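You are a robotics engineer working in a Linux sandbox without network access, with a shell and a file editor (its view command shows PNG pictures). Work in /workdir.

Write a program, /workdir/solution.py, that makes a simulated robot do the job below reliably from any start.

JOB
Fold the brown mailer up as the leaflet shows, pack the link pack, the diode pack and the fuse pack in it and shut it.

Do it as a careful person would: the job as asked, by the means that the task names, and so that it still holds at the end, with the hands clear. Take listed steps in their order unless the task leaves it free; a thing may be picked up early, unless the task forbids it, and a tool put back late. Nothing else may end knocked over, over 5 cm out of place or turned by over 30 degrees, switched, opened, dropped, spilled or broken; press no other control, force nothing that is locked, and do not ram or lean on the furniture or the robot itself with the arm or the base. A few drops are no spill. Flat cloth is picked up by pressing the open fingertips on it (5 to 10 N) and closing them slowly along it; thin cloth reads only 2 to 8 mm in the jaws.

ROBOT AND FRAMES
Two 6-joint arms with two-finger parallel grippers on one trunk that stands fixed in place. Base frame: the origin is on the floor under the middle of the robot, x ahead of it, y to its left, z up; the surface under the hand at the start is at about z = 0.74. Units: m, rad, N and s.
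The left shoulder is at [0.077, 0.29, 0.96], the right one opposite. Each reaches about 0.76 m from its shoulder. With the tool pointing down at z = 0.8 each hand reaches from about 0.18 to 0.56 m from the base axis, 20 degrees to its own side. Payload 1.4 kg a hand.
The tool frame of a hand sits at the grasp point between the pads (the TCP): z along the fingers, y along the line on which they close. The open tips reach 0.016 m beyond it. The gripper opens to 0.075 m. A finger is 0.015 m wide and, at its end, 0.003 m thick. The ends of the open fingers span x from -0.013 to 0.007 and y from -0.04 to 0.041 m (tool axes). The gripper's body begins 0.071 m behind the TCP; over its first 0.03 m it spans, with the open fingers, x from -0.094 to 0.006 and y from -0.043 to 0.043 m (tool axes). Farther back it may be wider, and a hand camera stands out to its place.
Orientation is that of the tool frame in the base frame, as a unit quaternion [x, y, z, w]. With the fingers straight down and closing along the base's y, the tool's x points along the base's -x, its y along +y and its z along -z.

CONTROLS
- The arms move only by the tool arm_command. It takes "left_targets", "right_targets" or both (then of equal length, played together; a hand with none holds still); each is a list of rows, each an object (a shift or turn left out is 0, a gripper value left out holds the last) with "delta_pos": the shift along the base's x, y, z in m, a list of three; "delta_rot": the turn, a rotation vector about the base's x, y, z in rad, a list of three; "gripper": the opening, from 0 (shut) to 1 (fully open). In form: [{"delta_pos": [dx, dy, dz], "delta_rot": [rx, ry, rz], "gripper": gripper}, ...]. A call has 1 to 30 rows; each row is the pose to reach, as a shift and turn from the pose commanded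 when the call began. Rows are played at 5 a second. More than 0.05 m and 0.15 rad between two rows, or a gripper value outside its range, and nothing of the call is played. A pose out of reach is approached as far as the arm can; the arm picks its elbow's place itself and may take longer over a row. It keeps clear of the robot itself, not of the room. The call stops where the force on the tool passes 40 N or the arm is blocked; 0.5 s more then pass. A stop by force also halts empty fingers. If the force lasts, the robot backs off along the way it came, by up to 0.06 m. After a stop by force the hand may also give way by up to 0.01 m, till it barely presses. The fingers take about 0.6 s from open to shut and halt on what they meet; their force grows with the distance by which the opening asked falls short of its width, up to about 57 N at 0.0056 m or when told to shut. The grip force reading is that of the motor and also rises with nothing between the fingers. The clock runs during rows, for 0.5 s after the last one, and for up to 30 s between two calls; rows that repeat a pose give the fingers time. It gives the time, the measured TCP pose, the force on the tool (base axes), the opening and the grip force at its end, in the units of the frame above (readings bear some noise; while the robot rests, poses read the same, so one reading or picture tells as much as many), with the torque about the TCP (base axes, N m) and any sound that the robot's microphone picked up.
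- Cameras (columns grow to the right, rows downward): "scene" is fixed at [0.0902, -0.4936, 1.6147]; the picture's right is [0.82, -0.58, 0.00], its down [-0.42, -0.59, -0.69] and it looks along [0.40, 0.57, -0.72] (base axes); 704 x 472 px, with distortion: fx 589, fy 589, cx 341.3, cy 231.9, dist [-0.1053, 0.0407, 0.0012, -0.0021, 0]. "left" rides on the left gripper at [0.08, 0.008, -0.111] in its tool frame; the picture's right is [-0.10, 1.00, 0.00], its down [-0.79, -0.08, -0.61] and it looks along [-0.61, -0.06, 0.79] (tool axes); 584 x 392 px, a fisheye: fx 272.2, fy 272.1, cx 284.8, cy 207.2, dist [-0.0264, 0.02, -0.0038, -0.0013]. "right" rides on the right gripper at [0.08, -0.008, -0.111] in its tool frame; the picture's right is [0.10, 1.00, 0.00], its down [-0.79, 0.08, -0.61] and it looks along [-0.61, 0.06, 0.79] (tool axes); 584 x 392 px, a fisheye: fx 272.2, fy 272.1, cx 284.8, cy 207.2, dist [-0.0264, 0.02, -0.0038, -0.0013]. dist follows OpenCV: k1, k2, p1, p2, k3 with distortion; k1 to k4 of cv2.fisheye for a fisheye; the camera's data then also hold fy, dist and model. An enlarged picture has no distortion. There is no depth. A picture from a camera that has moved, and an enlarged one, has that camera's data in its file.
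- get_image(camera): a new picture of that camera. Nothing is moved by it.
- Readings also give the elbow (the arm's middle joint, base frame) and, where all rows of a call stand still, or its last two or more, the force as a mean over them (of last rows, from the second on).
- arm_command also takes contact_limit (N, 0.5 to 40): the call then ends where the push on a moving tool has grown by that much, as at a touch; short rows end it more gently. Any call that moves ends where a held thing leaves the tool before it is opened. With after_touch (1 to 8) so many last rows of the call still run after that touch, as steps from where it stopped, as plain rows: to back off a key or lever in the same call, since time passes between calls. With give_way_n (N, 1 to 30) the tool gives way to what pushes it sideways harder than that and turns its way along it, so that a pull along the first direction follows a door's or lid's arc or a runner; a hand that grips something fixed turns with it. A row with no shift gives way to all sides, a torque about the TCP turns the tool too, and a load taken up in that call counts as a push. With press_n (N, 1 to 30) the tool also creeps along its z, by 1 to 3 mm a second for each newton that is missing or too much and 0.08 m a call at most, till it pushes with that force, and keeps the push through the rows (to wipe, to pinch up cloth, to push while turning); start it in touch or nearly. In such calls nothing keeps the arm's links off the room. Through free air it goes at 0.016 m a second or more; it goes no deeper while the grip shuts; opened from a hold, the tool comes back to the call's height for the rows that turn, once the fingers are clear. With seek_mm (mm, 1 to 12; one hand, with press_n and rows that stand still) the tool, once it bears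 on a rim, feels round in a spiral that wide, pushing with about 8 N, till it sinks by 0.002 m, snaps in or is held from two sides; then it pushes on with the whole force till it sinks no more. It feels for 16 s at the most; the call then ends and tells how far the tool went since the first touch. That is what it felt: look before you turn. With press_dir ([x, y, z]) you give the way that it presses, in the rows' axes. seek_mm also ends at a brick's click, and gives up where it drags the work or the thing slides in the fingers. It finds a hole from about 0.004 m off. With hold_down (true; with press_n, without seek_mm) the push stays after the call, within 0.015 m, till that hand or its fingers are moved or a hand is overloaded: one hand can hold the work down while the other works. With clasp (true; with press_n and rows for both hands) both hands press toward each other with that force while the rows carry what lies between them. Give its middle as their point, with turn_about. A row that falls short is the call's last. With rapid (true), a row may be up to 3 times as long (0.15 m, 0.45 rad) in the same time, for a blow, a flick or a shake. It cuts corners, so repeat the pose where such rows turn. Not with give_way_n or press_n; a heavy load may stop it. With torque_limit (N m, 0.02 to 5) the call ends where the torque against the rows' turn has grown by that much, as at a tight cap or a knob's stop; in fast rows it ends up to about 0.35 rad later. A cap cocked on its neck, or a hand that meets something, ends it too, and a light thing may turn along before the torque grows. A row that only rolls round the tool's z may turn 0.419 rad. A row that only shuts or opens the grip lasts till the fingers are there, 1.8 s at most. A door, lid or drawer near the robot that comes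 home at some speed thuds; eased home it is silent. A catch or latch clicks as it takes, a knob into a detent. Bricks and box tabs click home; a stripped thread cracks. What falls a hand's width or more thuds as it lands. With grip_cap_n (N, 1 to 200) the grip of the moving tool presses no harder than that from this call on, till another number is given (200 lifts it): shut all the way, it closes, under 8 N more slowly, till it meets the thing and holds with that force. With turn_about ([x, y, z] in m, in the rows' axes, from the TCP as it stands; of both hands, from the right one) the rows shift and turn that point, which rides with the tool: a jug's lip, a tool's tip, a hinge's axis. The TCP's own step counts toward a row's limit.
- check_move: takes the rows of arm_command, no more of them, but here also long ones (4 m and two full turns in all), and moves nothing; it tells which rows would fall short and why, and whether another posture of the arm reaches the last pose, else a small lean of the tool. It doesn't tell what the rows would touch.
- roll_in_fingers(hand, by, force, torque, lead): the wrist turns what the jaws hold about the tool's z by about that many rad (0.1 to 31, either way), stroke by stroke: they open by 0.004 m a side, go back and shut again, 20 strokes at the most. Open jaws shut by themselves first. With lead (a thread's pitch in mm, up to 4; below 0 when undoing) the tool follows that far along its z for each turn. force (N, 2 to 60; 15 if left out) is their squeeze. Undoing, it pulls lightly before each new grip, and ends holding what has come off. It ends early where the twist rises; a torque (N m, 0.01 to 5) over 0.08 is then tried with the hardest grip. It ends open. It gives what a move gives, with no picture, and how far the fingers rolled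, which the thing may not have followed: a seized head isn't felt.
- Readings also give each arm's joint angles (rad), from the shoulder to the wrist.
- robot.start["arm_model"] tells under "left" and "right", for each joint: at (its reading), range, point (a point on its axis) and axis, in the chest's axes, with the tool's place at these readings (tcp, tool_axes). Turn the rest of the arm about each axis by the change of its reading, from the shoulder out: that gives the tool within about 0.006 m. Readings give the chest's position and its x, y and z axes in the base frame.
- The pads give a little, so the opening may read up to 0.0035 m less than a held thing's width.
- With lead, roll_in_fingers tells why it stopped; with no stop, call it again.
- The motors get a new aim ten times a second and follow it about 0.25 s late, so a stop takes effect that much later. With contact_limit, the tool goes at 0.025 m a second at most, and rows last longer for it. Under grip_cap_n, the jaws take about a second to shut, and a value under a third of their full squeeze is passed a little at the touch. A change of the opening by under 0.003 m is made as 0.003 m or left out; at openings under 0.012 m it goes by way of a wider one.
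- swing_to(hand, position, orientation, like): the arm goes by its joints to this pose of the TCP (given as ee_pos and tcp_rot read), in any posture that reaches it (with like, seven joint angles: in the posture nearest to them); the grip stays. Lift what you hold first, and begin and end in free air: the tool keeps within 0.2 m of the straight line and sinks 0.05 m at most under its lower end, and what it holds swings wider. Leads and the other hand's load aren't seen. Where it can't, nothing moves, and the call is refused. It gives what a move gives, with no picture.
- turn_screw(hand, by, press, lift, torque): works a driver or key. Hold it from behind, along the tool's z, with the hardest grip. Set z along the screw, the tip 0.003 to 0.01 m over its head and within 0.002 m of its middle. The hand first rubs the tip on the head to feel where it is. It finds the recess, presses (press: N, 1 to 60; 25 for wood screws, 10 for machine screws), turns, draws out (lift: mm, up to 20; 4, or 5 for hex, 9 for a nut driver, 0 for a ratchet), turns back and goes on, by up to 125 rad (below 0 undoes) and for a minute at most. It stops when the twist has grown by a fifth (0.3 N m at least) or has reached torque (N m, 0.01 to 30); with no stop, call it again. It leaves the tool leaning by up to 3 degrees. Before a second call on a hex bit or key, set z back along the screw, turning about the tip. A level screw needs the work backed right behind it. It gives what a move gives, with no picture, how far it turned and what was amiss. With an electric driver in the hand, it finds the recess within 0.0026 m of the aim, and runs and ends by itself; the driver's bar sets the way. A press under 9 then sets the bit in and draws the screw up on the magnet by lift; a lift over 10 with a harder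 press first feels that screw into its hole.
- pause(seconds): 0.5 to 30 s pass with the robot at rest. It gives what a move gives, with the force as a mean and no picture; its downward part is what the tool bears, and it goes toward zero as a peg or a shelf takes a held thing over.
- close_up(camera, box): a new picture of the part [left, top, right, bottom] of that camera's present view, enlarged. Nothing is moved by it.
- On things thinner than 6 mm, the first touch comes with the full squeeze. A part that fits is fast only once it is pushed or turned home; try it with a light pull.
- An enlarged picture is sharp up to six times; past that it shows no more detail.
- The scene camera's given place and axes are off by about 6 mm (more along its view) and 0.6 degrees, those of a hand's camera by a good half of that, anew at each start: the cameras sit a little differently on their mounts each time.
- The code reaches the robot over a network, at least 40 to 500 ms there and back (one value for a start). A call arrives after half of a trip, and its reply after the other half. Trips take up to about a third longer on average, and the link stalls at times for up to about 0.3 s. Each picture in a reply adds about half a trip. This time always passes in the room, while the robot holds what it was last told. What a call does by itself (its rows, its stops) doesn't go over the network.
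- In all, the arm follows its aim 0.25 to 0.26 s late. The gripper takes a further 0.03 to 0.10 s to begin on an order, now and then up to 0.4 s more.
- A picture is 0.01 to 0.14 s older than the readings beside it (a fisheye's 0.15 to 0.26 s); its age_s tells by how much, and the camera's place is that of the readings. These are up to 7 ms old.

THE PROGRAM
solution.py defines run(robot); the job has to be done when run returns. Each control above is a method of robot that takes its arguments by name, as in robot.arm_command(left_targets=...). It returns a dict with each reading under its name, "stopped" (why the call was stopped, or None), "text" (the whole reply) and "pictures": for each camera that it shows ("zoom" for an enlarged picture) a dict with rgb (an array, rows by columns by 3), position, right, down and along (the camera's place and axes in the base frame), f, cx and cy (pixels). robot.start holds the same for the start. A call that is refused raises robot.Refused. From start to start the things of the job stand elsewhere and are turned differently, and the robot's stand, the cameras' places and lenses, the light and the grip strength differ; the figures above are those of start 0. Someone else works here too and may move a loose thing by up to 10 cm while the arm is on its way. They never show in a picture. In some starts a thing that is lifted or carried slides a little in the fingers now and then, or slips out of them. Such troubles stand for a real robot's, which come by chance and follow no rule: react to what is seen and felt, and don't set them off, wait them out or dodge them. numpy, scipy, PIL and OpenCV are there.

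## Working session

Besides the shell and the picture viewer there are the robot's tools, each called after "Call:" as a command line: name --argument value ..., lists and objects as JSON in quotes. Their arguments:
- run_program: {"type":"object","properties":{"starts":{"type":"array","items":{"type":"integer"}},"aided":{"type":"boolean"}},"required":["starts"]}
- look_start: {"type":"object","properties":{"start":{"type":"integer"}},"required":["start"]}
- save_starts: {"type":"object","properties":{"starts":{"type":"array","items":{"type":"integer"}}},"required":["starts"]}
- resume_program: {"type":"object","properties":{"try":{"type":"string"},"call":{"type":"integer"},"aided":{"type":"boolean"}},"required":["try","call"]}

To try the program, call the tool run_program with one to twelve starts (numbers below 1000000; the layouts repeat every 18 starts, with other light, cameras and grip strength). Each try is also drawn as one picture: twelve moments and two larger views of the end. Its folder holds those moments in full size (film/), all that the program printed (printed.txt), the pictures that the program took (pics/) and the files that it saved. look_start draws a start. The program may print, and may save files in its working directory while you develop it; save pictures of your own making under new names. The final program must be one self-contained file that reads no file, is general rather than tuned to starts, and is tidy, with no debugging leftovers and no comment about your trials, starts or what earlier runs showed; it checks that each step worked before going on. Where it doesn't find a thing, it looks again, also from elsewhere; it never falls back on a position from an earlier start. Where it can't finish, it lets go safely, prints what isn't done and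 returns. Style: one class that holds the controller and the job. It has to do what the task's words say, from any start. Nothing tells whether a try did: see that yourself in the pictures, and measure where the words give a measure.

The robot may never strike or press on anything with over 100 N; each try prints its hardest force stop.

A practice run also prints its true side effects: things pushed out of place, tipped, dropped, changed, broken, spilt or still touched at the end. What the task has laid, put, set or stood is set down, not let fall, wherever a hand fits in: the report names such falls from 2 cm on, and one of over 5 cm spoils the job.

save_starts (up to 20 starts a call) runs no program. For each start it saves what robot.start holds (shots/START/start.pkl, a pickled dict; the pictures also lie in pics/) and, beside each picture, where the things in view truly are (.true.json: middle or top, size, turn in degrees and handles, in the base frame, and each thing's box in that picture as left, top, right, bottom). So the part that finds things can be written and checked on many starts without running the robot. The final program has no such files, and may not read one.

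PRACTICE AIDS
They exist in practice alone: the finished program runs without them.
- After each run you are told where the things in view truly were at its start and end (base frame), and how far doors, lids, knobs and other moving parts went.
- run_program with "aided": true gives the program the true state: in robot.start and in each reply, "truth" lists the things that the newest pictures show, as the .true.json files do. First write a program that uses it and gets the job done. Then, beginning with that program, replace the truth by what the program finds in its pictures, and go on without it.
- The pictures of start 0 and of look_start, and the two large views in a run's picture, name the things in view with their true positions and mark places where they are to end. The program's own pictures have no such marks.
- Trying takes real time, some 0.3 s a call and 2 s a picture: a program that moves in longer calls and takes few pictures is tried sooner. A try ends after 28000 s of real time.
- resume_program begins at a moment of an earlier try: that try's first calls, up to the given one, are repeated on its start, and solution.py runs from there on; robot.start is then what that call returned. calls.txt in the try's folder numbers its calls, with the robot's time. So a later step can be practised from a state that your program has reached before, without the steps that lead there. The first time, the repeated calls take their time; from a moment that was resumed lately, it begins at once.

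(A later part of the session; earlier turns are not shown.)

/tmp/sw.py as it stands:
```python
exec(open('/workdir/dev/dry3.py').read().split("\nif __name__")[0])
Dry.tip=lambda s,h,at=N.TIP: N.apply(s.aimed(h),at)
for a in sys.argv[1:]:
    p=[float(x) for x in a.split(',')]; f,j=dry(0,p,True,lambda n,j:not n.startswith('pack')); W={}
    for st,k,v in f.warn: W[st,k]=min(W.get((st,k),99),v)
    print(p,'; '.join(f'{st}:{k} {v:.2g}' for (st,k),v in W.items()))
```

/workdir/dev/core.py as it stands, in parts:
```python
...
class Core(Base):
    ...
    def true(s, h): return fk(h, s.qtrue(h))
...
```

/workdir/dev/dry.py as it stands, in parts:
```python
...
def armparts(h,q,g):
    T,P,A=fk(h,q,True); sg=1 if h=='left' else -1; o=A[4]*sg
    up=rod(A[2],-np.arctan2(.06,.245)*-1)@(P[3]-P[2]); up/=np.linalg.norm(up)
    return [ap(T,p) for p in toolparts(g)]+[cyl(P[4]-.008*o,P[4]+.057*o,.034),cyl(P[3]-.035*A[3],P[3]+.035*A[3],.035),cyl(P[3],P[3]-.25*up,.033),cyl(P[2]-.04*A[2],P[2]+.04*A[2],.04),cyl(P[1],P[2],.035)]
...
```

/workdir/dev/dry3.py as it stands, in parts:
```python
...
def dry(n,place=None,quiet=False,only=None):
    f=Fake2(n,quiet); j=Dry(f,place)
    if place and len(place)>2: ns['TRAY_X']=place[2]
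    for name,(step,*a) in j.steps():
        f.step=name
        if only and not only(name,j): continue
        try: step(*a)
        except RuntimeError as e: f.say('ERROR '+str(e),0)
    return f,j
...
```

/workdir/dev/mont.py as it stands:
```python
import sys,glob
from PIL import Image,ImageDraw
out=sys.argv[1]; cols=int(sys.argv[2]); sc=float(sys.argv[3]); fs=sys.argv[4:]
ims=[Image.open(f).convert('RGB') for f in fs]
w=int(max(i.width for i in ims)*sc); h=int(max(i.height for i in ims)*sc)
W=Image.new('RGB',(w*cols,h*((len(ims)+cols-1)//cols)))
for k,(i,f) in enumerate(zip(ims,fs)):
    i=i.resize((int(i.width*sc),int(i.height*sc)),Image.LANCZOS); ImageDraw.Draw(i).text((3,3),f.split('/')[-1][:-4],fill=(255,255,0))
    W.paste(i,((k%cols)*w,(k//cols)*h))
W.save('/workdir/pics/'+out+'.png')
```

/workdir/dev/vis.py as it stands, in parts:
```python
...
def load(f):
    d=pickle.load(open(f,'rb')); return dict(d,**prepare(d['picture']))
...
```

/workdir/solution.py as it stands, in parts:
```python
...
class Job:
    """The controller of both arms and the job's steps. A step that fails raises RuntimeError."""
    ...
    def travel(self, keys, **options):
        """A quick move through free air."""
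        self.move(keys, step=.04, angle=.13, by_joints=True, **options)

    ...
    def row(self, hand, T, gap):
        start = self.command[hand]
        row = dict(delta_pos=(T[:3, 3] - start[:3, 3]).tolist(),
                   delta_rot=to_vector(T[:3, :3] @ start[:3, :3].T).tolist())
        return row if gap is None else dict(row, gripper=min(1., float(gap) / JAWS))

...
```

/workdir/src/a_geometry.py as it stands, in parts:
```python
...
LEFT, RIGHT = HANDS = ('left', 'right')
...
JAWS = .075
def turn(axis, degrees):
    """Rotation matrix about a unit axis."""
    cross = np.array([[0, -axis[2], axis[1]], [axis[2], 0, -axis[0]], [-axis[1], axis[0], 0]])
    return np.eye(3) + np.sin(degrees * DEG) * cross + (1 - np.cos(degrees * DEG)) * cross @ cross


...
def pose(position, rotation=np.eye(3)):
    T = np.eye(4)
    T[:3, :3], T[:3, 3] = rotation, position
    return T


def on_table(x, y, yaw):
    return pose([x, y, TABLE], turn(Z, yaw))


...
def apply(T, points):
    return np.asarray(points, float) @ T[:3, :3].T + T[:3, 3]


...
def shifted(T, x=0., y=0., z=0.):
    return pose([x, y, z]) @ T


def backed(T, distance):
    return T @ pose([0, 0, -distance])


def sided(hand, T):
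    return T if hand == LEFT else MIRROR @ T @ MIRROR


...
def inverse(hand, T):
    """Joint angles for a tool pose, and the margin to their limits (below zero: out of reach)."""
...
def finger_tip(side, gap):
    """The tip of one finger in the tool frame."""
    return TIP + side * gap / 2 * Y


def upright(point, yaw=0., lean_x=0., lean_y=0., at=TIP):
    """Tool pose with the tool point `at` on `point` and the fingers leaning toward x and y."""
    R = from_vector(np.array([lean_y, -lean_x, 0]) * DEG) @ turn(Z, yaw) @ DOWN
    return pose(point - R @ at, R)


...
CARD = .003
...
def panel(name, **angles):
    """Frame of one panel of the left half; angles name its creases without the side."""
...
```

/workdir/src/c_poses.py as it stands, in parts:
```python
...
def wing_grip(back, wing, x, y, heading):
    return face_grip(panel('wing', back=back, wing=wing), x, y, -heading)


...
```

```bash
cd /workdir; cat dev/dry2.py; cat dev/vis.py; cat /tmp/sv.py; cat dev/r.py
```

```text
"""dry2.py START [x y yaw] : runs solution.py on a fake robot and checks clearances"""
src=open('/workdir/dev/dry.py').read(); exec(src[:src.index("if __name__")])
SHORT={'front':'fw','back':'bw','lid':'lid','tuck':'tuck'}
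for h in HANDS:
    for a,b in {'front ear':'fe','back ear':'be','outer':'ow','top':'wt','inner':'iw','wing':'lw'}.items(): SHORT[f'{h} {a}']=h[0]+b
class Fake2(Fake):
    def __init__(s,n,quiet=False): Fake.__init__(s,n); s.warn=[]; s.step=''; s.quiet=quiet; s.calls=0; s.trace=[]; s.first=s.start
    def say(s,kind,val,txt=''):
        s.warn.append((s.step,kind,val))
        if not s.quiet: print(f'  !! {s.step} call {s.calls} {kind} {val:.3g} {txt}')
    def goto(s,h,T):
        s.qc[h],e=ik(h,T,s.qc[h]); s.q[h]=np.clip(s.q[h],s.qc[h]+BIAS-DEAD,s.qc[h]+BIAS+DEAD); w=s.worst
        c=np.vstack(armparts(h,s.qc[h],s.g[h])[:-2]); w['deck '+h]=min(w.get('deck '+h,99),1000*np.maximum(c[:,0]-.16,c[:,2]-.87).min()); w['limit '+h]=min(w.get('limit '+h,9),-e)
    def check(s): s.worst['gap']=min(s.worst.get('gap',999),1000*gap(s.qc['left'],s.qc['right'],s.g['left'],s.g['right']))
    def arm_command(s,**kw):
        s.worst={}; s.calls+=1; r=Fake.arm_command(s,**kw)
        for k,v in s.worst.items():
            if v<{'deck':5,'limit':.02,'gap':30}[k.split()[0]]: s.say(k,v)
        return r
    def get_image(s,camera):
        p=s.start['pictures'][camera]; T=fk(camera,np.delete(s.first[camera+'_joint angles'],2)); C=fk(camera,s.q[camera])@inv(T)@campose(p)
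        return dict(truth=s.truth,pictures={camera:dict(p,position=C[:3,3],right=C[:3,0],down=C[:3,1],along=C[:3,2])})
    def look(s,j,aims,ang=None,held=()):
        """aims: list of (hand, joints, opening)"""
        w={}
        def low(k,v,i):
            if v<w.get(k,(999,))[0]: w[k]=(v,i)
        F=frames({SHORT[k]:v for k,v in ang.items()}) if ang is not None else None; s.trace.append((s.step,j.frame.copy(),aims))
        for i,(h,q,g) in enumerate(aims):
            parts=armparts(h,q,g); low('table '+h,1000*(np.vstack(parts[4:-2])[32:,2].min()-.74)-12,i); low('elbow '+h,2.7-q[2],i)
            if h=='left': low('wall',1000*(.385+j.frame[1,3]-np.vstack(parts)[:,1].max()),i)
            if F and not s.quiet:
                L=toolcloud(g,.006); C=ap(inv(j.frame),np.vstack([ap(fk(h,q),L[L[:,2]<-.016]),cloud(parts[-5:-2],.015)]))
                for n in PANELS: low(f'near {h} {n}',pdist(C,F,n).min()-4,i)
        for k,(v,i) in w.items():
            if v<0: s.say(k,v,f'row {i}/{len(aims)}')
if __name__=='__main__':
    os.makedirs('/tmp/dry',exist_ok=True); os.chdir('/tmp/dry')
    ns={}; exec(open('/workdir/solution.py').read(),ns); f=Fake2(int(sys.argv[1])); f.args=[float(a) for a in sys.argv[2:]]; ns['run'](f); print('dry ok t',round(f.t),'calls',f.calls)
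import sys,glob,pickle,time
exec(open('/workdir/src/a_geometry.py').read()); exec(open('/workdir/src/b_vision.py').read())
from PIL import Image
np.set_printoptions(precision=4,suppress=True,linewidth=200)
def load(f):
    d=pickle.load(open(f,'rb')); return dict(d,**prepare(d['picture']))
def truth(views,name='brown mailer'):
    for v in views[::-1]:
        for t in v['truth'] or []:
            if t['name']==name: return t
def tplace(views): t=truth(views); return np.array([*t['centre'][:2],t['yaw']+90])
def draw(view,state,reach=3,scale=1):
    cam=camera_of(view,state)[0]; base=on_table(*state[PLACE]); F={n:base@f for n,f in panel_frames(dict(zip(CREASES,state[BENDS]))).items()}
    P,A,O=silhouette(F,cam[:3,3]); out,_,found,seen=find_edges(view,cam,P,A,reach); im=cv2.resize(view['picture']['rgb'],None,fx=scale,fy=scale,interpolation=cv2.INTER_CUBIC)
    for u,o,f,s in zip((project(view['lens'],cam,P)+.5)*scale-.5,out,found,seen): cv2.circle(im,tuple(np.round(u).astype(int).tolist()),1,(80,80,255) if not s else (0,255,0) if f and abs(o)<2 else (255,0,0),-1)
    return im
def sheet(ims,cols,name='m1'):
    ims=list(ims); ims+=[ims[0]*0]*(-len(ims)%cols); Image.fromarray(np.vstack([np.hstack(ims[i:i+cols]) for i in range(0,len(ims),cols)])).save(f'/workdir/pics/{name}.png')
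SPREAD=np.r_[.03,.03,6,np.full(len(CREASES),.5),ARM_SPREAD,ARM_SPREAD]
SURVEY = [(.29, .16, .16, 5, 30, -5), (.37, .175, .09, 60, 40, 10), (.41, .175, .07, 90, -15, 10), (.34, .075, .1, 20, -25, -30),
          (.42, .165, .09, -100, -10, -40), (.41, .135, .08, -100, 35, -25), (.33, .15, .13, -20, 15, -10)]
import time,pickle
def run(robot):
    t0=time.time(); last={}
    class Link:
        def __getattr__(s,k): return getattr(robot,k)
        def get_image(s,camera): last.update(robot.get_image(camera=camera)); return last
    class Dbg(Job):
        n=0
        def view(s,h):
            v=Job.view(s,h); s.n+=1; d=v['joints']+s.offsets(h)-s.true_joints(h)
            pickle.dump(dict({k:v[k] for k in('hand','mount','joints')},picture=last['pictures'][h],truth=last.get('truth'),d=d),open(f'v{s.n:03d}.pkl','wb'))
            return v
    j=Dbg(Link())
    try: j.survey()
    except RuntimeError as e: print(e)
    print(np.round(j.state[:3],4).tolist(),j.reading['t'],'wall',t0,time.time()-t0)
#!/usr/bin/env python3
"""r.py RUN MARK files... : build a solution.py that resumes from a marked state"""
import sys,pickle,base64,zlib,glob
if sys.argv[2].isdigit(): f=glob.glob(f'/workdir/runs/{sys.argv[1]}*/states.pkl')[0]; raw=pickle.load(open(f,'rb'))[int(sys.argv[2])]
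else: f=glob.glob(f'/workdir/runs/{sys.argv[1]}*/state_{sys.argv[2]}.pkl')[0]; raw=open(f,'rb').read()
st=pickle.loads(raw)
src=''.join(open('/workdir/dev/'+x).read() for x in ['lib.py','core.py','shape.py'])
src+=f"import base64,zlib\nSTATE=pickle.loads(zlib.decompress(base64.b64decode({base64.b64encode(zlib.compress(raw))!r})))\ndef begin(robot): return Core(robot,STATE)\n"
src+=''.join(open(x).read() for x in sys.argv[3:])
open('/workdir/solution.py','w').write(src); print('try',f.split('/')[-2],'call',st['n'])
```

```bash
cd /workdir; (time python3 dev/dry3.py 0 .38 .0 .39) 2>&1 | tail -30; python3 dev/dry3.py 0 .38 .12 .39 2>&1 | tail -30
```

```text
  !! pack the fuse pack call 144 wall -8.6 row 4/5
  !! pack the fuse pack call 145 wall -8.5 row 2/4
t 533 calls 200

real	0m15.290s
user	0m14.535s
sys	0m0.192s
  !! lift the right flap call 20 ERROR the right hand cannot reach that far 0 
  !! take lid left call 66 ERROR the left hand cannot reach that far 0 
  !! right ears call 66 near right rlw -2.51 row 0/9
  !! pack the fuse pack call 134 near left llw -2.49 row 3/4
  !! take lid high call 144 ERROR the left hand cannot reach that far 0 
Traceback (most recent call last):
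  File "/workdir/dev/dry3.py", line 51, in <module>
    f,j=dry(int(sys.argv[1]),[float(a) for a in sys.argv[2:]]); print('t',round(f.t),'calls',f.calls); pickle.dump(j.rec,open('/tmp/rec.pkl','wb'))
        ~~~^^^^^^^^^^^^^^^^^^^^^^^^^^^^^^^^^^^^^^^^^^^^^^^^^^^
  File "/workdir/dev/dry3.py", line 47, in dry
    try: step(*a)
         ~~~~^^^^
  File "<string>", line 1410, in until_bent
  File "<string>", line 1362, in fold_tuck
  File "<string>", line 1335, in sweep
TypeError: cannot unpack non-iterable NoneType object
```

```bash
cd /workdir; sed -i 's/except RuntimeError as e: f.say/except (RuntimeError,TypeError) as e: f.say/' dev/dry3.py; (python3 /tmp/sw.py .375,.0,.39 .375,.02,.39 .375,.07,.39 & python3 /tmp/sw.py .375,.085,.39 .375,.1,.39 .335,.07,.39; wait) 2>&1 | tail -30
```

```text
[0.375, 0.085, 0.39] take lid high:ERROR the left hand cannot reach that far 0; tuck:ERROR cannot unpack non-iterable NoneType object 0; right wing:ERROR 'NoneType' object is not subscriptable 0; left wing:wall -1.3
[0.375, 0.1, 0.39] lift the right flap:ERROR the right hand cannot reach that far 0; take lid high:ERROR the left hand cannot reach that far 0; tuck:ERROR cannot unpack non-iterable NoneType object 0; right wing:ERROR 'NoneType' object is not subscriptable 0; left wing:limit left 0.0071; left wing:wall -4.6
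[0.335, 0.07, 0.39] lift the front:deck right -8.4; raise the front:deck right -20; take lid high:ERROR the left hand cannot reach that far 0; tuck:ERROR cannot unpack non-iterable NoneType object 0; right wing:ERROR 'NoneType' object is not subscriptable 0
[0.375, 0.0, 0.39] raise the front:elbow right -0.0072
[0.375, 0.02, 0.39] 
[0.375, 0.07, 0.39] take lid high:ERROR the left hand cannot reach that far 0; tuck:ERROR cannot unpack non-iterable NoneType object 0; right wing:ERROR 'NoneType' object is not subscriptable 0
```

View /workdir/pics/lay.png

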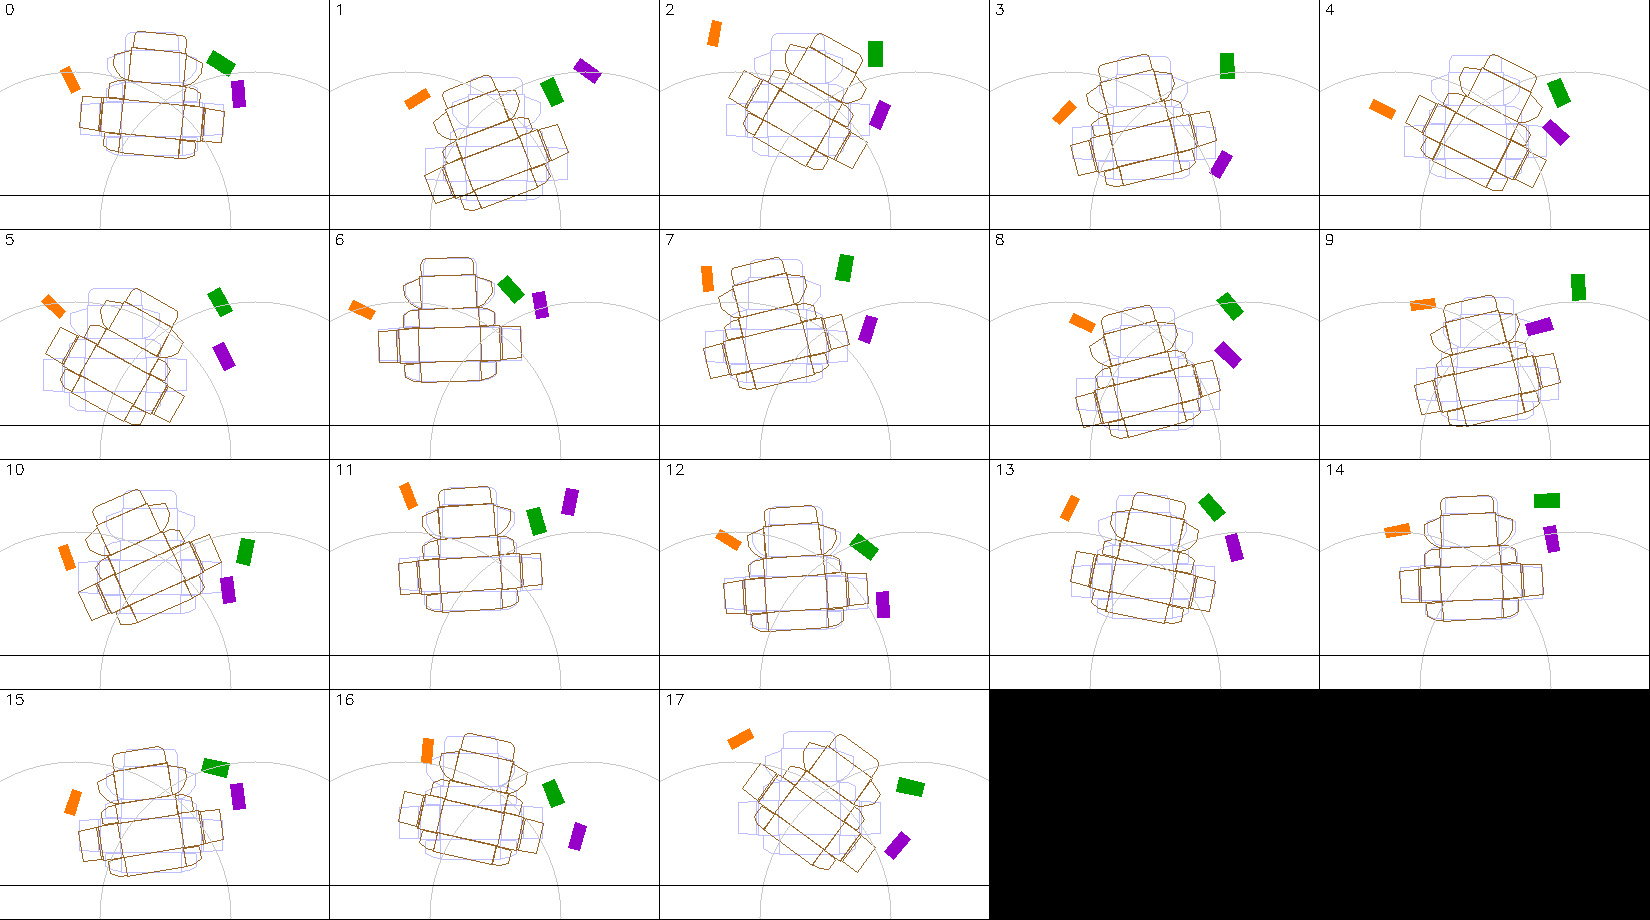

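```bash
cd /workdir; cat > /tmp/w1.py <<'E'
exec(open('/workdir/src/a_geometry.py').read()); exec(open('/workdir/src/b_vision.py').read()); exec(open('/workdir/src/c_poses.py').read().split('\n\n\nclass')[0])
np.set_printoptions(precision=2,suppress=True,linewidth=200)
def chk(hand,T,x,y): 
    q,m=inverse(hand,on_table(x,y,0)@sided(hand,T)); return q,round(m,3)
T = wing_grip(88, 0, .188, .081, 116)
for y in (.03,.05,.07,.1,.12):
    print(y,[chk(LEFT,P,.39,y) for P in (shifted(T, -.08, .09, .04), shifted(T, 0, .085, .04),backed(T,.02),T)])
print(T)
def rolled(angle,toe,outward,turned,gap=JAWS):
    toe=np.array(toe); side=-np.sign(upright(toe, *turned)[:3, 1] @ outward)
    R = turn(np.cross(outward, Z), angle)
    return pose(toe - R @ toe, R) @ upright(toe, *turned, finger_tip(side, gap + .002))
for y in (.07,.1,.12):
    print(y,[chk(RIGHT,rolled(a,[-.008,.171,CARD],Y,(0,10,0),g),.375,y) for a,g in ((4,.075),(48,.04),(48,.075))])
E
python3 /tmp/w1.py
```

```text
0.03 [(array([-0.14,  0.35,  1.88,  1.22,  0.48, -1.88]), np.float64(0.176)), (array([-0.1 ,  0.62,  1.48,  1.29,  0.47, -1.8 ]), np.float64(0.251)), (array([ 0.07,  0.56,  1.69,  0.79,  0.46, -1.42]), np.float64(0.421)), (array([ 0.11,  0.56,  1.74,  0.65,  0.46, -1.32]), np.float64(0.428))]
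0.05 [(array([-0.2 ,  0.4 ,  1.83,  1.33,  0.5 , -2.01]), np.float64(0.054)), (array([-0.15,  0.65,  1.42,  1.39,  0.48, -1.9 ]), np.float64(0.141)), (array([ 0.02,  0.59,  1.65,  0.9 ,  0.45, -1.53]), np.float64(0.419)), (array([ 0.06,  0.58,  1.7 ,  0.77,  0.46, -1.43]), np.float64(0.421))]
0.07 [(array([-0.26,  0.44,  1.79,  1.43,  0.53, -2.06]), np.float64(-0.055)), (array([-0.2 ,  0.69,  1.37,  1.5 ,  0.5 , -2.  ]), np.float64(0.038)), (array([-0.03,  0.61,  1.61,  1.02,  0.46, -1.65]), np.float64(0.414)), (array([ 0.01,  0.6 ,  1.66,  0.89,  0.45, -1.54]), np.float64(0.419))]
0.1 [(array([-0.35,  0.5 ,  1.71,  1.54,  0.58, -2.06]), np.float64(-0.193)), (array([-0.27,  0.76,  1.27,  1.54,  0.53, -2.06]), np.float64(-0.105)), (array([-0.11,  0.66,  1.53,  1.2 ,  0.47, -1.81]), np.float64(0.247)), (array([-0.06,  0.64,  1.59,  1.07,  0.46, -1.71]), np.float64(0.345))]
0.12 [(array([-0.4 ,  0.55,  1.65,  1.54,  0.61, -2.06]), np.float64(-0.27)), (array([-0.32,  0.8 ,  1.2 ,  1.54,  0.56, -2.06]), np.float64(-0.194)), (array([-0.16,  0.7 ,  1.48,  1.31,  0.48, -1.92]), np.float64(0.144)), (array([-0.11,  0.68,  1.54,  1.18,  0.47, -1.82]), np.float64(0.236))]
[[-0.03  1.   -0.02  0.06]
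 [ 0.44  0.   -0.9   0.09]
 [-0.9  -0.03 -0.44  0.14]
 [ 0.    0.    0.    1.  ]]
0.07 [(array([0.5 , 0.6 , 1.95, 0.46, 1.71, 0.48]), np.float64(1.074)), (array([0.79, 1.2 , 1.06, 1.43, 2.26, 0.91]), np.float64(0.106)), (array([0.77, 1.13, 1.14, 1.4 , 2.27, 0.89]), np.float64(0.135))]
0.1 [(array([0.57, 0.65, 1.87, 0.51, 1.72, 0.55]), np.float64(1.026)), (array([0.84, 1.33, 0.78, 1.54, 2.24, 0.96]), np.float64(-0.065)), (array([0.82, 1.25, 0.9 , 1.54, 2.25, 0.95]), np.float64(-0.017))]
0.12 [(array([0.61, 0.68, 1.81, 0.55, 1.73, 0.6 ]), np.float64(0.99)), (array([0.86, 1.5 , 0.44, 1.54, 2.22, 0.99]), np.float64(-0.256)), (array([0.85, 1.36, 0.68, 1.54, 2.23, 0.98]), np.float64(-0.151))]
```

```bash
cd /workdir; python3 - <<'E'
import json,glob
for n in (5,6,7,15,12):
    T={}
    for f in sorted(glob.glob(f'shots/{n}/pics/*.true.json')):
        d=json.load(open(f)); d=d if isinstance(d,list) else d.get('things',d)
        for t in d: T[t['name']]=t
    print(n)
    for k,t in T.items():
        if 'mailer ' not in k: print('   ',k,{a:b for a,b in t.items() if a in('centre','size','yaw','top')})
E
python3 dev/mont.py m1 3 0.8 shots/5/pics/000_scene.png shots/6/pics/000_scene.png shots/7/pics/000_scene.png shots/15/pics/000_scene.png shots/1/pics/000_scene.png shots/8/pics/000_scene.png
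```

```text
5
    brown mailer {'centre': [0.335, 0.168, 0.741], 'size': [0.206, 0.113, 0.003], 'yaw': -119.0}
    link pack {'centre': [0.397, -0.195, 0.748], 'size': [0.085, 0.04, 0.017], 'yaw': 27.0}
    diode pack {'centre': [0.577, -0.182, 0.748], 'size': [0.085, 0.045, 0.017], 'yaw': 30.0}
    fuse pack {'centre': [0.563, 0.372, 0.748], 'size': [0.082, 0.032, 0.017], 'yaw': 45.0}
6
    brown mailer {'centre': [0.436, 0.152, 0.741], 'size': [0.206, 0.113, 0.003], 'yaw': -88.0}
    link pack {'centre': [0.569, -0.149, 0.748], 'size': [0.085, 0.04, 0.017], 'yaw': 9.0}
    diode pack {'centre': [0.621, -0.052, 0.748], 'size': [0.085, 0.045, 0.017], 'yaw': -139.0}
    fuse pack {'centre': [0.551, 0.445, 0.748], 'size': [0.082, 0.032, 0.017], 'yaw': -116.0}
    two-stud strip {'centre': [0.36, -0.305, 0.745], 'size': [0.042, 0.014, 0.01], 'yaw': -5.0}
    beige fuse {'centre': [0.415, -0.615, 0.745], 'size': [0.077, 0.021, 0.01], 'yaw': -2.0}
    orange riser {'centre': [0.45, -0.3, 0.745], 'size': [0.014, 0.014, 0.01], 'yaw': -86.0}
    three-stud strip {'centre': [0.4, -0.25, 0.745], 'size': [0.07, 0.014, 0.01], 'yaw': 1.0}
7
    brown mailer {'centre': [0.43, 0.164, 0.741], 'size': [0.206, 0.113, 0.003], 'yaw': -76.0}
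    link pack {'centre': [0.488, -0.142, 0.748], 'size': [0.085, 0.04, 0.017], 'yaw': 161.0}
    diode pack {'centre': [0.692, -0.064, 0.748], 'size': [0.085, 0.045, 0.017], 'yaw': 170.0}
    fuse pack {'centre': [0.656, 0.393, 0.748], 'size': [0.082, 0.032, 0.017], 'yaw': -175.0}
    two-stud strip {'centre': [0.41, -0.305, 0.745], 'size': [0.042, 0.014, 0.01], 'yaw': -5.0}
    beige fuse {'centre': [0.465, -0.615, 0.745], 'size': [0.077, 0.021, 0.01], 'yaw': -2.0}
    orange riser {'centre': [0.5, -0.3, 0.745], 'size': [0.014, 0.014, 0.01], 'yaw': -86.0}
    three-stud strip {'centre': [0.45, -0.25, 0.745], 'size': [0.07, 0.014, 0.01], 'yaw': 1.0}
15
    brown mailer {'centre': [0.333, 0.048, 0.741], 'size': [0.206, 0.113, 0.003], 'yaw': -81.0}
    link pack {'centre': [0.463, -0.242, 0.748], 'size': [0.085, 0.04, 0.017], 'yaw': 7.0}
    diode pack {'centre': [0.559, -0.167, 0.748], 'size': [0.085, 0.045, 0.017], 'yaw': -102.0}
    fuse pack {'centre': [0.443, 0.308, 0.748], 'size': [0.082, 0.032, 0.017], 'yaw': -17.0}
12
    brown mailer {'centre': [0.374, 0.098, 0.741], 'size': [0.206, 0.113, 0.003], 'yaw': -86.0}
    link pack {'centre': [0.336, -0.191, 0.748], 'size': [0.085, 0.04, 0.017], 'yaw': 2.0}
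    diode pack {'centre': [0.528, -0.129, 0.748], 'size': [0.085, 0.045, 0.017], 'yaw': -128.0}
    fuse pack {'centre': [0.551, 0.324, 0.748], 'size': [0.082, 0.032, 0.017], 'yaw': -122.0}
    four-stud strip {'centre': [0.33, -0.25, 0.745], 'size': [0.098, 0.014, 0.01], 'yaw': -3.0}
```

View /workdir/pics/m1.png

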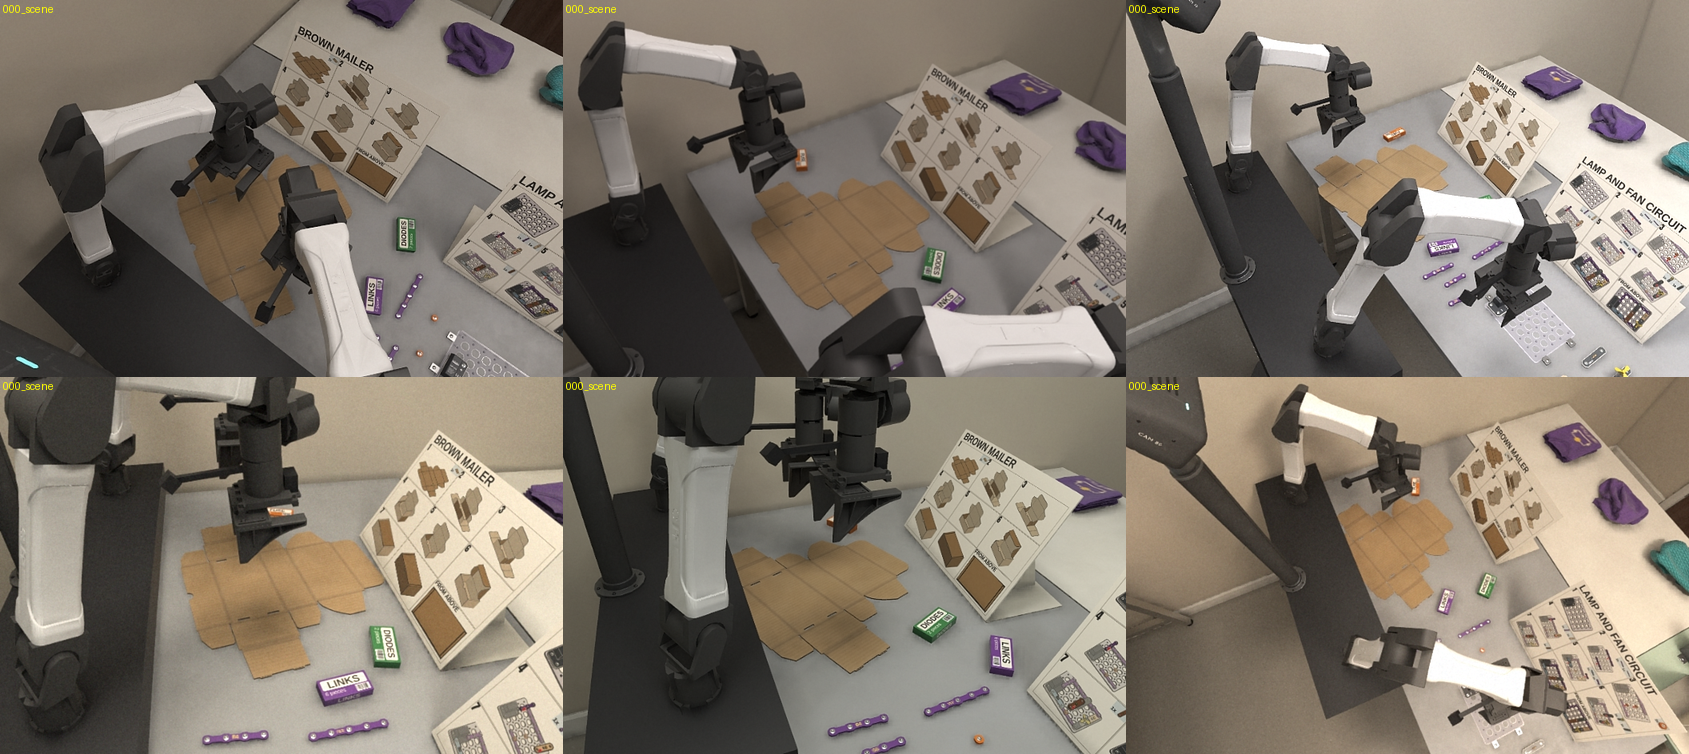

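```bash
cd /workdir; grep -n "def armparts" -A22 dev/dry.py; grep -n "def toolcloud" -A14 dev/dry.py; grep -n "def gap" -A8 dev/dry.py; grep -rn "out of reach" runs/*/printed.txt | cut -c1-260 | head -12
```

```text
17:def armparts(h,q,g):
18-    T,P,A=fk(h,q,True); sg=1 if h=='left' else -1; o=A[4]*sg
19-    up=rod(A[2],-np.arctan2(.06,.245)*-1)@(P[3]-P[2]); up/=np.linalg.norm(up)
20-    return [ap(T,p) for p in toolparts(g)]+[cyl(P[4]-.008*o,P[4]+.057*o,.034),cyl(P[3]-.035*A[3],P[3]+.035*A[3],.035),cyl(P[3],P[3]-.25*up,.033),cyl(P[2]-.04*A[2],P[2]+.04*A[2],.04),cyl(P[1],P[2],.035)]
21-def cloud(parts,step=.008):
22-    out=[]
23-    for p in parts:
24-        for tri in p[ConvexHull(p).simplices]:
25-            n=int(max(np.linalg.norm(tri-np.roll(tri,1,0),axis=1))/step)+1
26-            w=np.array([(i,j,n-i-j) for i in range(n+1) for j in range(n+1-i)])/n; out.append(w@tri)
27-    out=np.vstack(out); return out[np.unique(np.round(out/(step*.6)).astype(int),axis=0,return_index=True)[1]]
28-from scipy.spatial import cKDTree
29-_tc={}
30-def toolcloud(g,step=.003):
31-    k=(round(g,2),step)
32-    if k not in _tc: _tc[k]=cloud(toolparts(g),step)
33-    return _tc[k]
34-def armcloud(h,q,g):
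35-    parts=armparts(h,q,g)[-5:]; c=[]
36-    for p in parts:
37-        for t in np.linspace(0,1,max(2,int(np.linalg.norm(p[0]-p[10])/.02))): c.append(p[:10]*(1-t)+p[10:]*t)
38-        c.append([p[:10].mean(0),p[10:].mean(0)])
39-    return np.vstack([ap(fk(h,q),toolcloud(g,.012))]+c)
30:def toolcloud(g,step=.003):
31-    k=(round(g,2),step)
32-    if k not in _tc: _tc[k]=cloud(toolparts(g),step)
33-    return _tc[k]
34-def armcloud(h,q,g):
35-    parts=armparts(h,q,g)[-5:]; c=[]
36-    for p in parts:
37-        for t in np.linspace(0,1,max(2,int(np.linalg.norm(p[0]-p[10])/.02))): c.append(p[:10]*(1-t)+p[10:]*t)
38-        c.append([p[:10].mean(0),p[10:].mean(0)])
39-    return np.vstack([ap(fk(h,q),toolcloud(g,.012))]+c)
40-def gap(ql,qr,gl=0,gr=0): return cKDTree(armcloud('left',ql,gl)).query(armcloud('right',qr,gr))[0].min()
41-def paneldist(T,g,ang):
42-    """distance tool(T in box frame) to each panel surface, mm"""
43-    C=ap(T,toolcloud(g)); F=frames(ang); out={}
44-    for n in PANELS:
40:def gap(ql,qr,gl=0,gr=0): return cKDTree(armcloud('left',ql,gl)).query(armcloud('right',qr,gr))[0].min()
41-def paneldist(T,g,ang):
42-    """distance tool(T in box frame) to each panel surface, mm"""
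43-    C=ap(T,toolcloud(g)); F=frames(ang); out={}
44-    for n in PANELS:
45-        X=ap(inv(F[n]),C); poly=corners(n)[:,:2]; e=np.roll(poly,-1,0)-poly; nr=np.c_[e[:,1],-e[:,0]]/np.linalg.norm(e,axis=1)[:,None]
46-        nr*=np.sign(((poly-poly.mean(0))*nr).sum(1))[:,None]
47-        d=(X[:,:2]@nr.T-(poly*nr).sum(1)).max(1); dz=np.abs(X[:,2]-.0015)-.0015
48-        out[n]=1000*(np.hypot(np.maximum(d,0),np.maximum(dz,0))+np.minimum(np.maximum(d,dz),0)).min()
runs/017_start4/printed.txt:19:right hand out of reach, approached as far as the arm can: row 3 (row 3: the arm would meet the robot's body; short by 0.007 m and 0.017 rad)
runs/017_start4/printed.txt:23:dict_keys(['stopped', 'text', 't', 'left_ee_pos', 'left_tcp_rot', 'left_contact_force', 'left_wrist_torque', 'left_grip_width', 'left_finger_force', 'left_joint angles', 'left_elbow', 'right_ee_pos', 'right_tcp_rot', 'right_conta
```

```bash
cd /workdir; cat > /tmp/w2.py <<'E'
exec(open('/workdir/dev/dry3.py').read().split("\nif __name__")[0])
np.set_printoptions(precision=3,suppress=True,linewidth=200)
def deck(hand,T,x,y,g):
    q,m=N.inverse(hand,N.on_table(x,y,0)@N.sided(hand,T)); P=armparts(hand,q,g/.075)[:-2]
    v=[1000*np.maximum(c[:,0]-.16,c[:,2]-.87).min() for c in P]; return f'{min(v):.0f}@{np.argmin(v)}/{len(v)} q3={q[2]:.2f}'
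def rolled(angle,toe,outward,turned,gap=.075):
    toe=np.array(toe); side=-np.sign(N.upright(toe, *turned)[:3, 1] @ outward)
    R = N.turn(np.cross(outward, N.Z), angle)
    return N.pose(toe - R @ toe, R) @ N.upright(toe, *turned, N.finger_tip(side, gap + .002))
for x in (.33,.345):
  for y in (.02,.08):
    for turned in ((-90,0,-20),(-90,0,-10),(-90,0,0),(-90,0,-30)):
        print('lift',x,y,turned,[deck('right',rolled(a,[-.052,.06,.003],-N.X,turned),x,y,.075) for a in (4,-2.5)])
    for lx,ly in ((20,-32),(10,-32),(20,-20),(12,-20),(20,-10),(5,-32),(10,-25)):
        F=N.panel('front',front=17); T=N.shifted(N.backed(N.upright(N.apply(F,[-.1215,.062,0]),-90,lx,ly,N.finger_tip(-1,.045)),-.012),-.014)
        print('push',x,y,lx,ly,deck('right',T,x,y,.045))
E
python3 /tmp/w2.py; grep -n "def toolparts" -A12 dev/*.py | head -30
```

```text
lift 0.33 0.02 (-90, 0, -20) ['21@2/16 q3=2.26', '11@3/16 q3=2.35']
lift 0.33 0.02 (-90, 0, -10) ['21@2/16 q3=2.10', '12@3/16 q3=2.18']
lift 0.33 0.02 (-90, 0, 0) ['21@2/16 q3=1.91', '13@3/16 q3=1.99']
lift 0.33 0.02 (-90, 0, -30) ['20@2/16 q3=2.42', '11@3/16 q3=2.50']
push 0.33 0.02 20 -32 -15@3/16 q3=2.73
push 0.33 0.02 10 -32 -5@3/16 q3=2.65
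push 0.33 0.02 20 -20 -17@3/16 q3=2.54
push 0.33 0.02 12 -20 -6@3/16 q3=2.48
push 0.33 0.02 20 -10 -16@8/16 q3=2.36
push 0.33 0.02 5 -32 3@3/16 q3=2.60
push 0.33 0.02 10 -25 -4@3/16 q3=2.54
lift 0.33 0.08 (-90, 0, -20) ['21@2/16 q3=2.04', '11@3/16 q3=2.12']
lift 0.33 0.08 (-90, 0, -10) ['21@2/16 q3=1.85', '12@3/16 q3=1.92']
lift 0.33 0.08 (-90, 0, 0) ['21@2/16 q3=1.63', '13@3/16 q3=1.71']
lift 0.33 0.08 (-90, 0, -30) ['20@2/16 q3=2.22', '11@3/16 q3=2.30']
push 0.33 0.08 20 -32 -15@3/16 q3=2.50
push 0.33 0.08 10 -32 -5@3/16 q3=2.43
push 0.33 0.08 20 -20 -17@3/16 q3=2.29
push 0.33 0.08 12 -20 -6@3/16 q3=2.24
push 0.33 0.08 20 -10 -16@8/16 q3=2.09
push 0.33 0.08 5 -32 3@3/16 q3=2.39
push 0.33 0.08 10 -25 -4@3/16 q3=2.31
lift 0.345 0.02 (-90, 0, -20) ['36@2/16 q3=2.22', '26@3/16 q3=2.31']
lift 0.345 0.02 (-90, 0, -10) ['36@2/16 q3=2.05', '27@3/16 q3=2.14']
lift 0.345 0.02 (-90, 0, 0) ['36@2/16 q3=1.87', '28@3/16 q3=1.96']
lift 0.345 0.02 (-90, 0, -30) ['35@2/16 q3=2.37', '26@3/16 q3=2.46']
push 0.345 0.02 20 -32 -4@3/16 q3=2.71
push 0.345 0.02 10 -32 10@3/16 q3=2.61
push 0.345 0.02 20 -20 -4@8/16 q3=2.52
push 0.345 0.02 12 -20 9@3/16 q3=2.45
push 0.345 0.02 20 -10 -1@8/16 q3=2.34
push 0.345 0.02 5 -32 18@3/16 q3=2.56
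push 0.345 0.02 10 -25 11@3/16 q3=2.51
lift 0.345 0.08 (-90, 0, -20) ['36@2/16 q3=2.00', '26@3/16 q3=2.08']
lift 0.345 0.08 (-90, 0, -10) ['36@2/16 q3=1.80', '27@3/16 q3=1.89']
lift 0.345 0.08 (-90, 0, 0) ['36@2/16 q3=1.58', '28@3/16 q3=1.67']
lift 0.345 0.08 (-90, 0, -30) ['35@2/16 q3=2.18', '26@3/16 q3=2.26']
push 0.345 0.08 20 -32 -4@3/16 q3=2.48
push 0.345 0.08 10 -32 10@3/16 q3=2.40
push 0.345 0.08 20 -20 -4@8/16 q3=2.27
push 0.345 0.08 12 -20 9@3/16 q3=2.21
push 0.345 0.08 20 -10 -1@8/16 q3=2.08
push 0.345 0.08 5 -32 18@3/16 q3=2.35
push 0.345 0.08 10 -25 11@3/16 q3=2.28
dev/dry.py:9:def toolparts(g):
dev/dry.py-10-    w=.0375*g; out=[]
dev/dry.py-11-    for sg in(1,-1):
dev/dry.py-12-        lv=[(.016,-.005,.003),(-.01,-.027,.007),(-.035,-.05,.018),(-.052,-.085,.026),(-.066,-.094,.026)]
dev/dry.py-13-        for a,b in zip(lv,lv[1:]):
dev/dry.py-14-            out.append(np.array([(x,sg*(w+y),z) for z,x0,t in(a,b) for x in(x0,.007) for y in(0,t)]))
dev/dry.py-15-    out+=[boxpts(-.094,.007,-.043,.043,-.087,-.066),boxpts(-.091,-.072,-.015,.015,-.107,-.087),cyl([-.044,0,-.087],[-.044,0,-.2],.0285),cyl([-.02,0,-.121],[.08,0,-.121],.005),boxpts(.073,.101,-.016,.016,-.135,-.107)]
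dev/dry.py-16-    return out
dev/dry.py-17-def armparts(h,q,g):
dev/dry.py-18-    T,P,A=fk(h,q,True); sg=1 if h=='left' else -1; o=A[4]*sg
dev/dry.py-19-    up=rod(A[2],-np.arctan2(.06,.245)*-1)@(P[3]-P[2]); up/=np.linalg.norm(up)
dev/dry.py-20-    return [ap(T,p) for p in toolparts(g)]+[cyl(P[4]-.008*o,P[4]+.057*o,.034),cyl(P[3]-.035*A[3],P[3]+.035*A[3],.035),cyl(P[3],P[3]-.25*up,.033),cyl(P[2]-.04*A[2],P[2]+.04*A[2],.04),cyl(P[1],P[2],.035)]
dev/dry.py-21-def cloud(parts,step=.008):
```

```bash
cd /workdir; cat > /tmp/probe.py <<'E'
def run(robot):
    j=Job(robot); hand=RIGHT
    def ok(T,g):
        rows=[j.row(hand,shifted(T,.08,0,.1),g),j.row(hand,shifted(T,.04),g),j.row(hand,T,g)]
        r=robot.check_move(right_targets=rows); return r['text']
    j.travel({LEFT:(REST,0)})
    def rolled(angle,toe,outward,turned,gap=.075):
        toe=np.array(toe); side=-np.sign(upright(toe, *turned)[:3, 1] @ outward)
        R = turn(np.cross(outward, Z), angle)
        return pose(toe - R @ toe, R) @ upright(toe, *turned, finger_tip(side, gap + .002))
    F=panel('front',front=17)
    push=lambda lx,g:shifted(backed(upright(apply(F,[-.1215,.062,0]),-90,lx,-32,finger_tip(-1,g)),-.012),-.014)
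    good=None
    for name,T,g in (('lift',rolled(-2.5,[-.052,.06,.003],-X,(-90,0,-20)),.075),('push20',push(20,.045),.045),('push5',push(5,.045),.045),('push5 g75',push(5,.075),.075),('push5 g20',push(5,.02),.02),('push-5',push(-5,.045),.045)):
        lo,hi=.28,.40
        if good is None: good=ok(on_table(hi,.05,0)@sided(hand,T),g); print(good[:300]); print(ok(on_table(lo,.05,0)@sided(hand,T),g)[:500])
        for _ in range(6):
            m=(lo+hi)/2
            if 'body' in ok(on_table(m,.05,0)@sided(hand,T),g): lo=m
            else: hi=m
        print(name,round(hi,3))
E
cat src/*.py /tmp/probe.py > solution.py
```

```text
(no output)
```

Call:
run_program --starts '[5]'

```text
start 5: the program ran to its end; ended at 15 s after 39 calls; force stops 0; side effects: none; picture: runs/057_start5/film.png
truly, at the start (base frame, m): brown mailer middle [0.335, 0.168, 0.741], turned -119.0 degrees; link pack middle [0.397, -0.195, 0.748], turned 27.0 degrees; brown mailer inside top [0.338, 0.166, 0.743], turned -119.0 degrees; diode pack middle [0.577, -0.182, 0.748], turned 30.0 degrees; fuse pack middle [0.563, 0.372, 0.748], turned 45.0 degrees; brown mailer front wall middle [0.257, 0.211, 0.741], turned to 0.0 degrees (shut 90.0, open 0.0); brown mailer back wall middle [0.413, 0.125, 0.741], turned to -0.0 degrees (shut 90.0, open 0.0); brown mailer left outer wall middle [0.401, 0.287, 0.741], turned to -0.0 degrees (shut 90.0, open 0.0); brown mailer right inner wall middle [0.234, -0.013, 0.741], turned to 0.0 degrees (shut 90.0, open 0.0); brown mailer right wall top middle [0.251, 0.018, 0.741], turned to 0.0 degrees (shut 90.0, open 0.0); brown mailer left front ear middle [0.319, 0.32, 0.741], turned to -0.0 degrees (shut 90.0, open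 0.0); brown mailer left back ear middle [0.472, 0.234, 0.741], turned to 0.0 degrees (shut 90.0, open 0.0); brown mailer right outer wall middle [0.269, 0.049, 0.741], turned to -0.0 degrees (shut 90.0, open 0.0); brown mailer left wall top middle [0.419, 0.318, 0.741], turned to 0.0 degrees (shut 90.0, open 0.0); brown mailer right back ear middle [0.351, 0.016, 0.741], turned to 0.0 degrees (shut 90.0, open 0.0); brown mailer right front ear middle [0.197, 0.102, 0.741], turned to -0.0 degrees (shut 90.0, open 0.0)
truly, at the end (base frame, m): brown mailer middle [0.335, 0.168, 0.741], turned -119.0 degrees; link pack middle [0.397, -0.195, 0.748], turned 27.0 degrees; brown mailer inside top [0.338, 0.166, 0.743], turned -119.0 degrees; diode pack middle [0.577, -0.182, 0.748], turned 30.0 degrees; fuse pack middle [0.563, 0.372, 0.748], turned 45.0 degrees; brown mailer left front ear middle [0.319, 0.32, 0.741], turned to -0.0 degrees (shut 90.0, open 0.0); brown mailer front wall middle [0.257, 0.211, 0.741], turned to 0.0 degrees (shut 90.0, open 0.0); brown mailer left outer wall middle [0.401, 0.287, 0.741], turned to -0.0 degrees (shut 90.0, open 0.0); brown mailer left wall top middle [0.419, 0.318, 0.741], turned to 0.0 degrees (shut 90.0, open 0.0); brown mailer left inner wall middle [0.436, 0.349, 0.741], turned to 0.0 degrees (shut 90.0, open 0.0); brown mailer left back ear middle [0.472, 0.234, 0.741], turned to 0.0 degrees (shut 90.0, open 0.0); brown mailer back wall middle [0.413, 0.125, 0.741], turned to -0.0 degrees (shut 90.0, open 0.0); brown mailer right inner wall middle [0.234, -0.013, 0.741], turned to 0.0 degrees (shut 90.0, open 0.0); brown mailer right wall top middle [0.251, 0.018, 0.741], turned to 0.0 degrees (shut 90.0, open 0.0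); brown mailer right outer wall middle [0.269, 0.049, 0.741], turned to -0.0 degrees (shut 90.0, open 0.0); brown mailer right front ear middle [0.197, 0.102, 0.741], turned to -0.0 degrees (shut 90.0, open 0.0)
truly, parts that move: brown mailer front wall turns from 90 (shut) to 0 (open) degrees: 0 at the start, 0 to 0 on the way, 0 at the end; brown mailer back wall turns from 90 (shut) to 0 (open) degrees: -0 at the start, -0 to -0 on the way, -0 at the end; brown mailer left outer wall turns from 90 (shut) to 0 (open) degrees: -0 at the start, -0 to -0 on the way, -0 at the end; brown mailer right inner wall turns from 90 (shut) to 0 (open) degrees: 0 at the start, 0 to 0 on the way, 0 at the end; brown mailer right wall top turns from 90 (shut) to 0 (open) degrees: 0 at the start, 0 to 0 on the way, 0 at the end; brown mailer left front ear turns from 90 (shut) to 0 (open) degrees: -0 at the start, -0 to -0 on the way, -0 at the end; brown mailer left back ear turns from 90 (shut) to 0 (open) degrees: 0 at the start, 0 to 0 on the way, 0 at the end; brown mailer right outer wall turns from 90 (shut) to 0 (open) degrees: -0 at the start, -0 to -0 on the way, -0 at the end
every row is in reach
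right hand would fall short: row 2, 3 (row 2: the arm would meet the robot's body; short by 0.009 m and 0.0 rad; no clear posture reaches the last pose from here)
lift 0.323
push20 0.366
push5 0.346
push5 g75 0.331
push5 g20 0.359
push-5 0.334
```

```bash
cd /workdir; python3 - <<'E'
s=open('/tmp/probe.py').read()
s=s.replace("j.travel({LEFT:(REST,0)})","j.travel({LEFT:(REST,0),RIGHT:(REST,.03)},hold=4)")
s=s.replace("('lift',rolled(-2.5,[-.052,.06,.003],-X,(-90,0,-20)),.075),('push20',push(20,.045),.045),","").replace("if good is None: good=ok(on_table(hi,.05,0)@sided(hand,T),g); print(good[:300]); print(ok(on_table(lo,.05,0)@sided(hand,T),g)[:500])","pass")
open('/tmp/probe.py','w').write(s)
E
cat src/*.py /tmp/probe.py > solution.py; python3 - <<'E'
import pickle,numpy as np
np.set_printoptions(precision=3,suppress=True,linewidth=200)
S=pickle.load(open('/tmp/states.pkl','rb'))
for k,s in S.items(): print(k,s[:3],'\n L',s[-36:-18],'\n R',s[-18:])
E
```

```text
/workdir/runs/054_start5 [  0.341   0.162 -29.706] 
 L [-0.003 -0.004  0.003 -0.031 -0.049 -0.005 -0.003 -0.     0.003  0.     0.004  0.004  0.002  0.001 -0.001  0.005 -0.013  0.   ] 
 R [-0.001 -0.005 -0.005 -0.029  0.029 -0.018 -0.001  0.002 -0.002 -0.002 -0.003 -0.002 -0.005 -0.001 -0.001 -0.004 -0.011 -0.   ]
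/workdir/runs/055_start1 [ 0.261 -0.001 20.991] 
 L [ 0.009 -0.012  0.004  0.04   0.026 -0.072  0.002  0.003  0.003  0.    -0.002 -0.001  0.    -0.003 -0.002  0.001  0.001 -0.   ] 
 R [ 0.008 -0.003 -0.004  0.043 -0.003 -0.045  0.002  0.001  0.001 -0.008  0.003  0.001  0.002  0.003 -0.002 -0.008 -0.01   0.   ]
/workdir/runs/055_start12 [0.377 0.097 3.833] 
 L [-0.003 -0.008 -0.004  0.027 -0.038  0.028  0.001  0.002 -0.004  0.002 -0.001 -0.002  0.01   0.005 -0.001  0.01  -0.001  0.   ] 
 R [ 0.002 -0.003 -0.006 -0.068 -0.006  0.036  0.001  0.    -0.     0.004  0.002  0.002 -0.012 -0.005  0.001 -0.008 -0.012  0.   ]
/workdir/runs/055_start15 [0.337 0.046 8.958] 
 L [ 0.001 -0.01  -0.009  0.008 -0.012  0.007 -0.002  0.     0.002 -0.     0.     0.001  0.005 -0.    -0.002  0.003  0.001 -0.   ] 
 R [ 0.005 -0.003 -0.004 -0.053  0.021 -0.012 -0.002  0.001  0.002  0.004  0.003  0.003 -0.008  0.    -0.    -0.002 -0.013  0.   ]
/workdir/runs/055_start2 [  0.418   0.092 -29.628] 
 L [ 0.006 -0.002  0.002  0.033  0.016 -0.03  -0.004  0.001  0.001 -0.002 -0.001  0.001  0.01  -0.003 -0.002  0.011 -0.011 -0.   ] 
 R [ 0.012 -0.006 -0.009 -0.04   0.025 -0.019  0.    -0.002 -0.009 -0.001 -0.002 -0.002 -0.01   0.003  0.    -0.005 -0.006  0.   ]
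```

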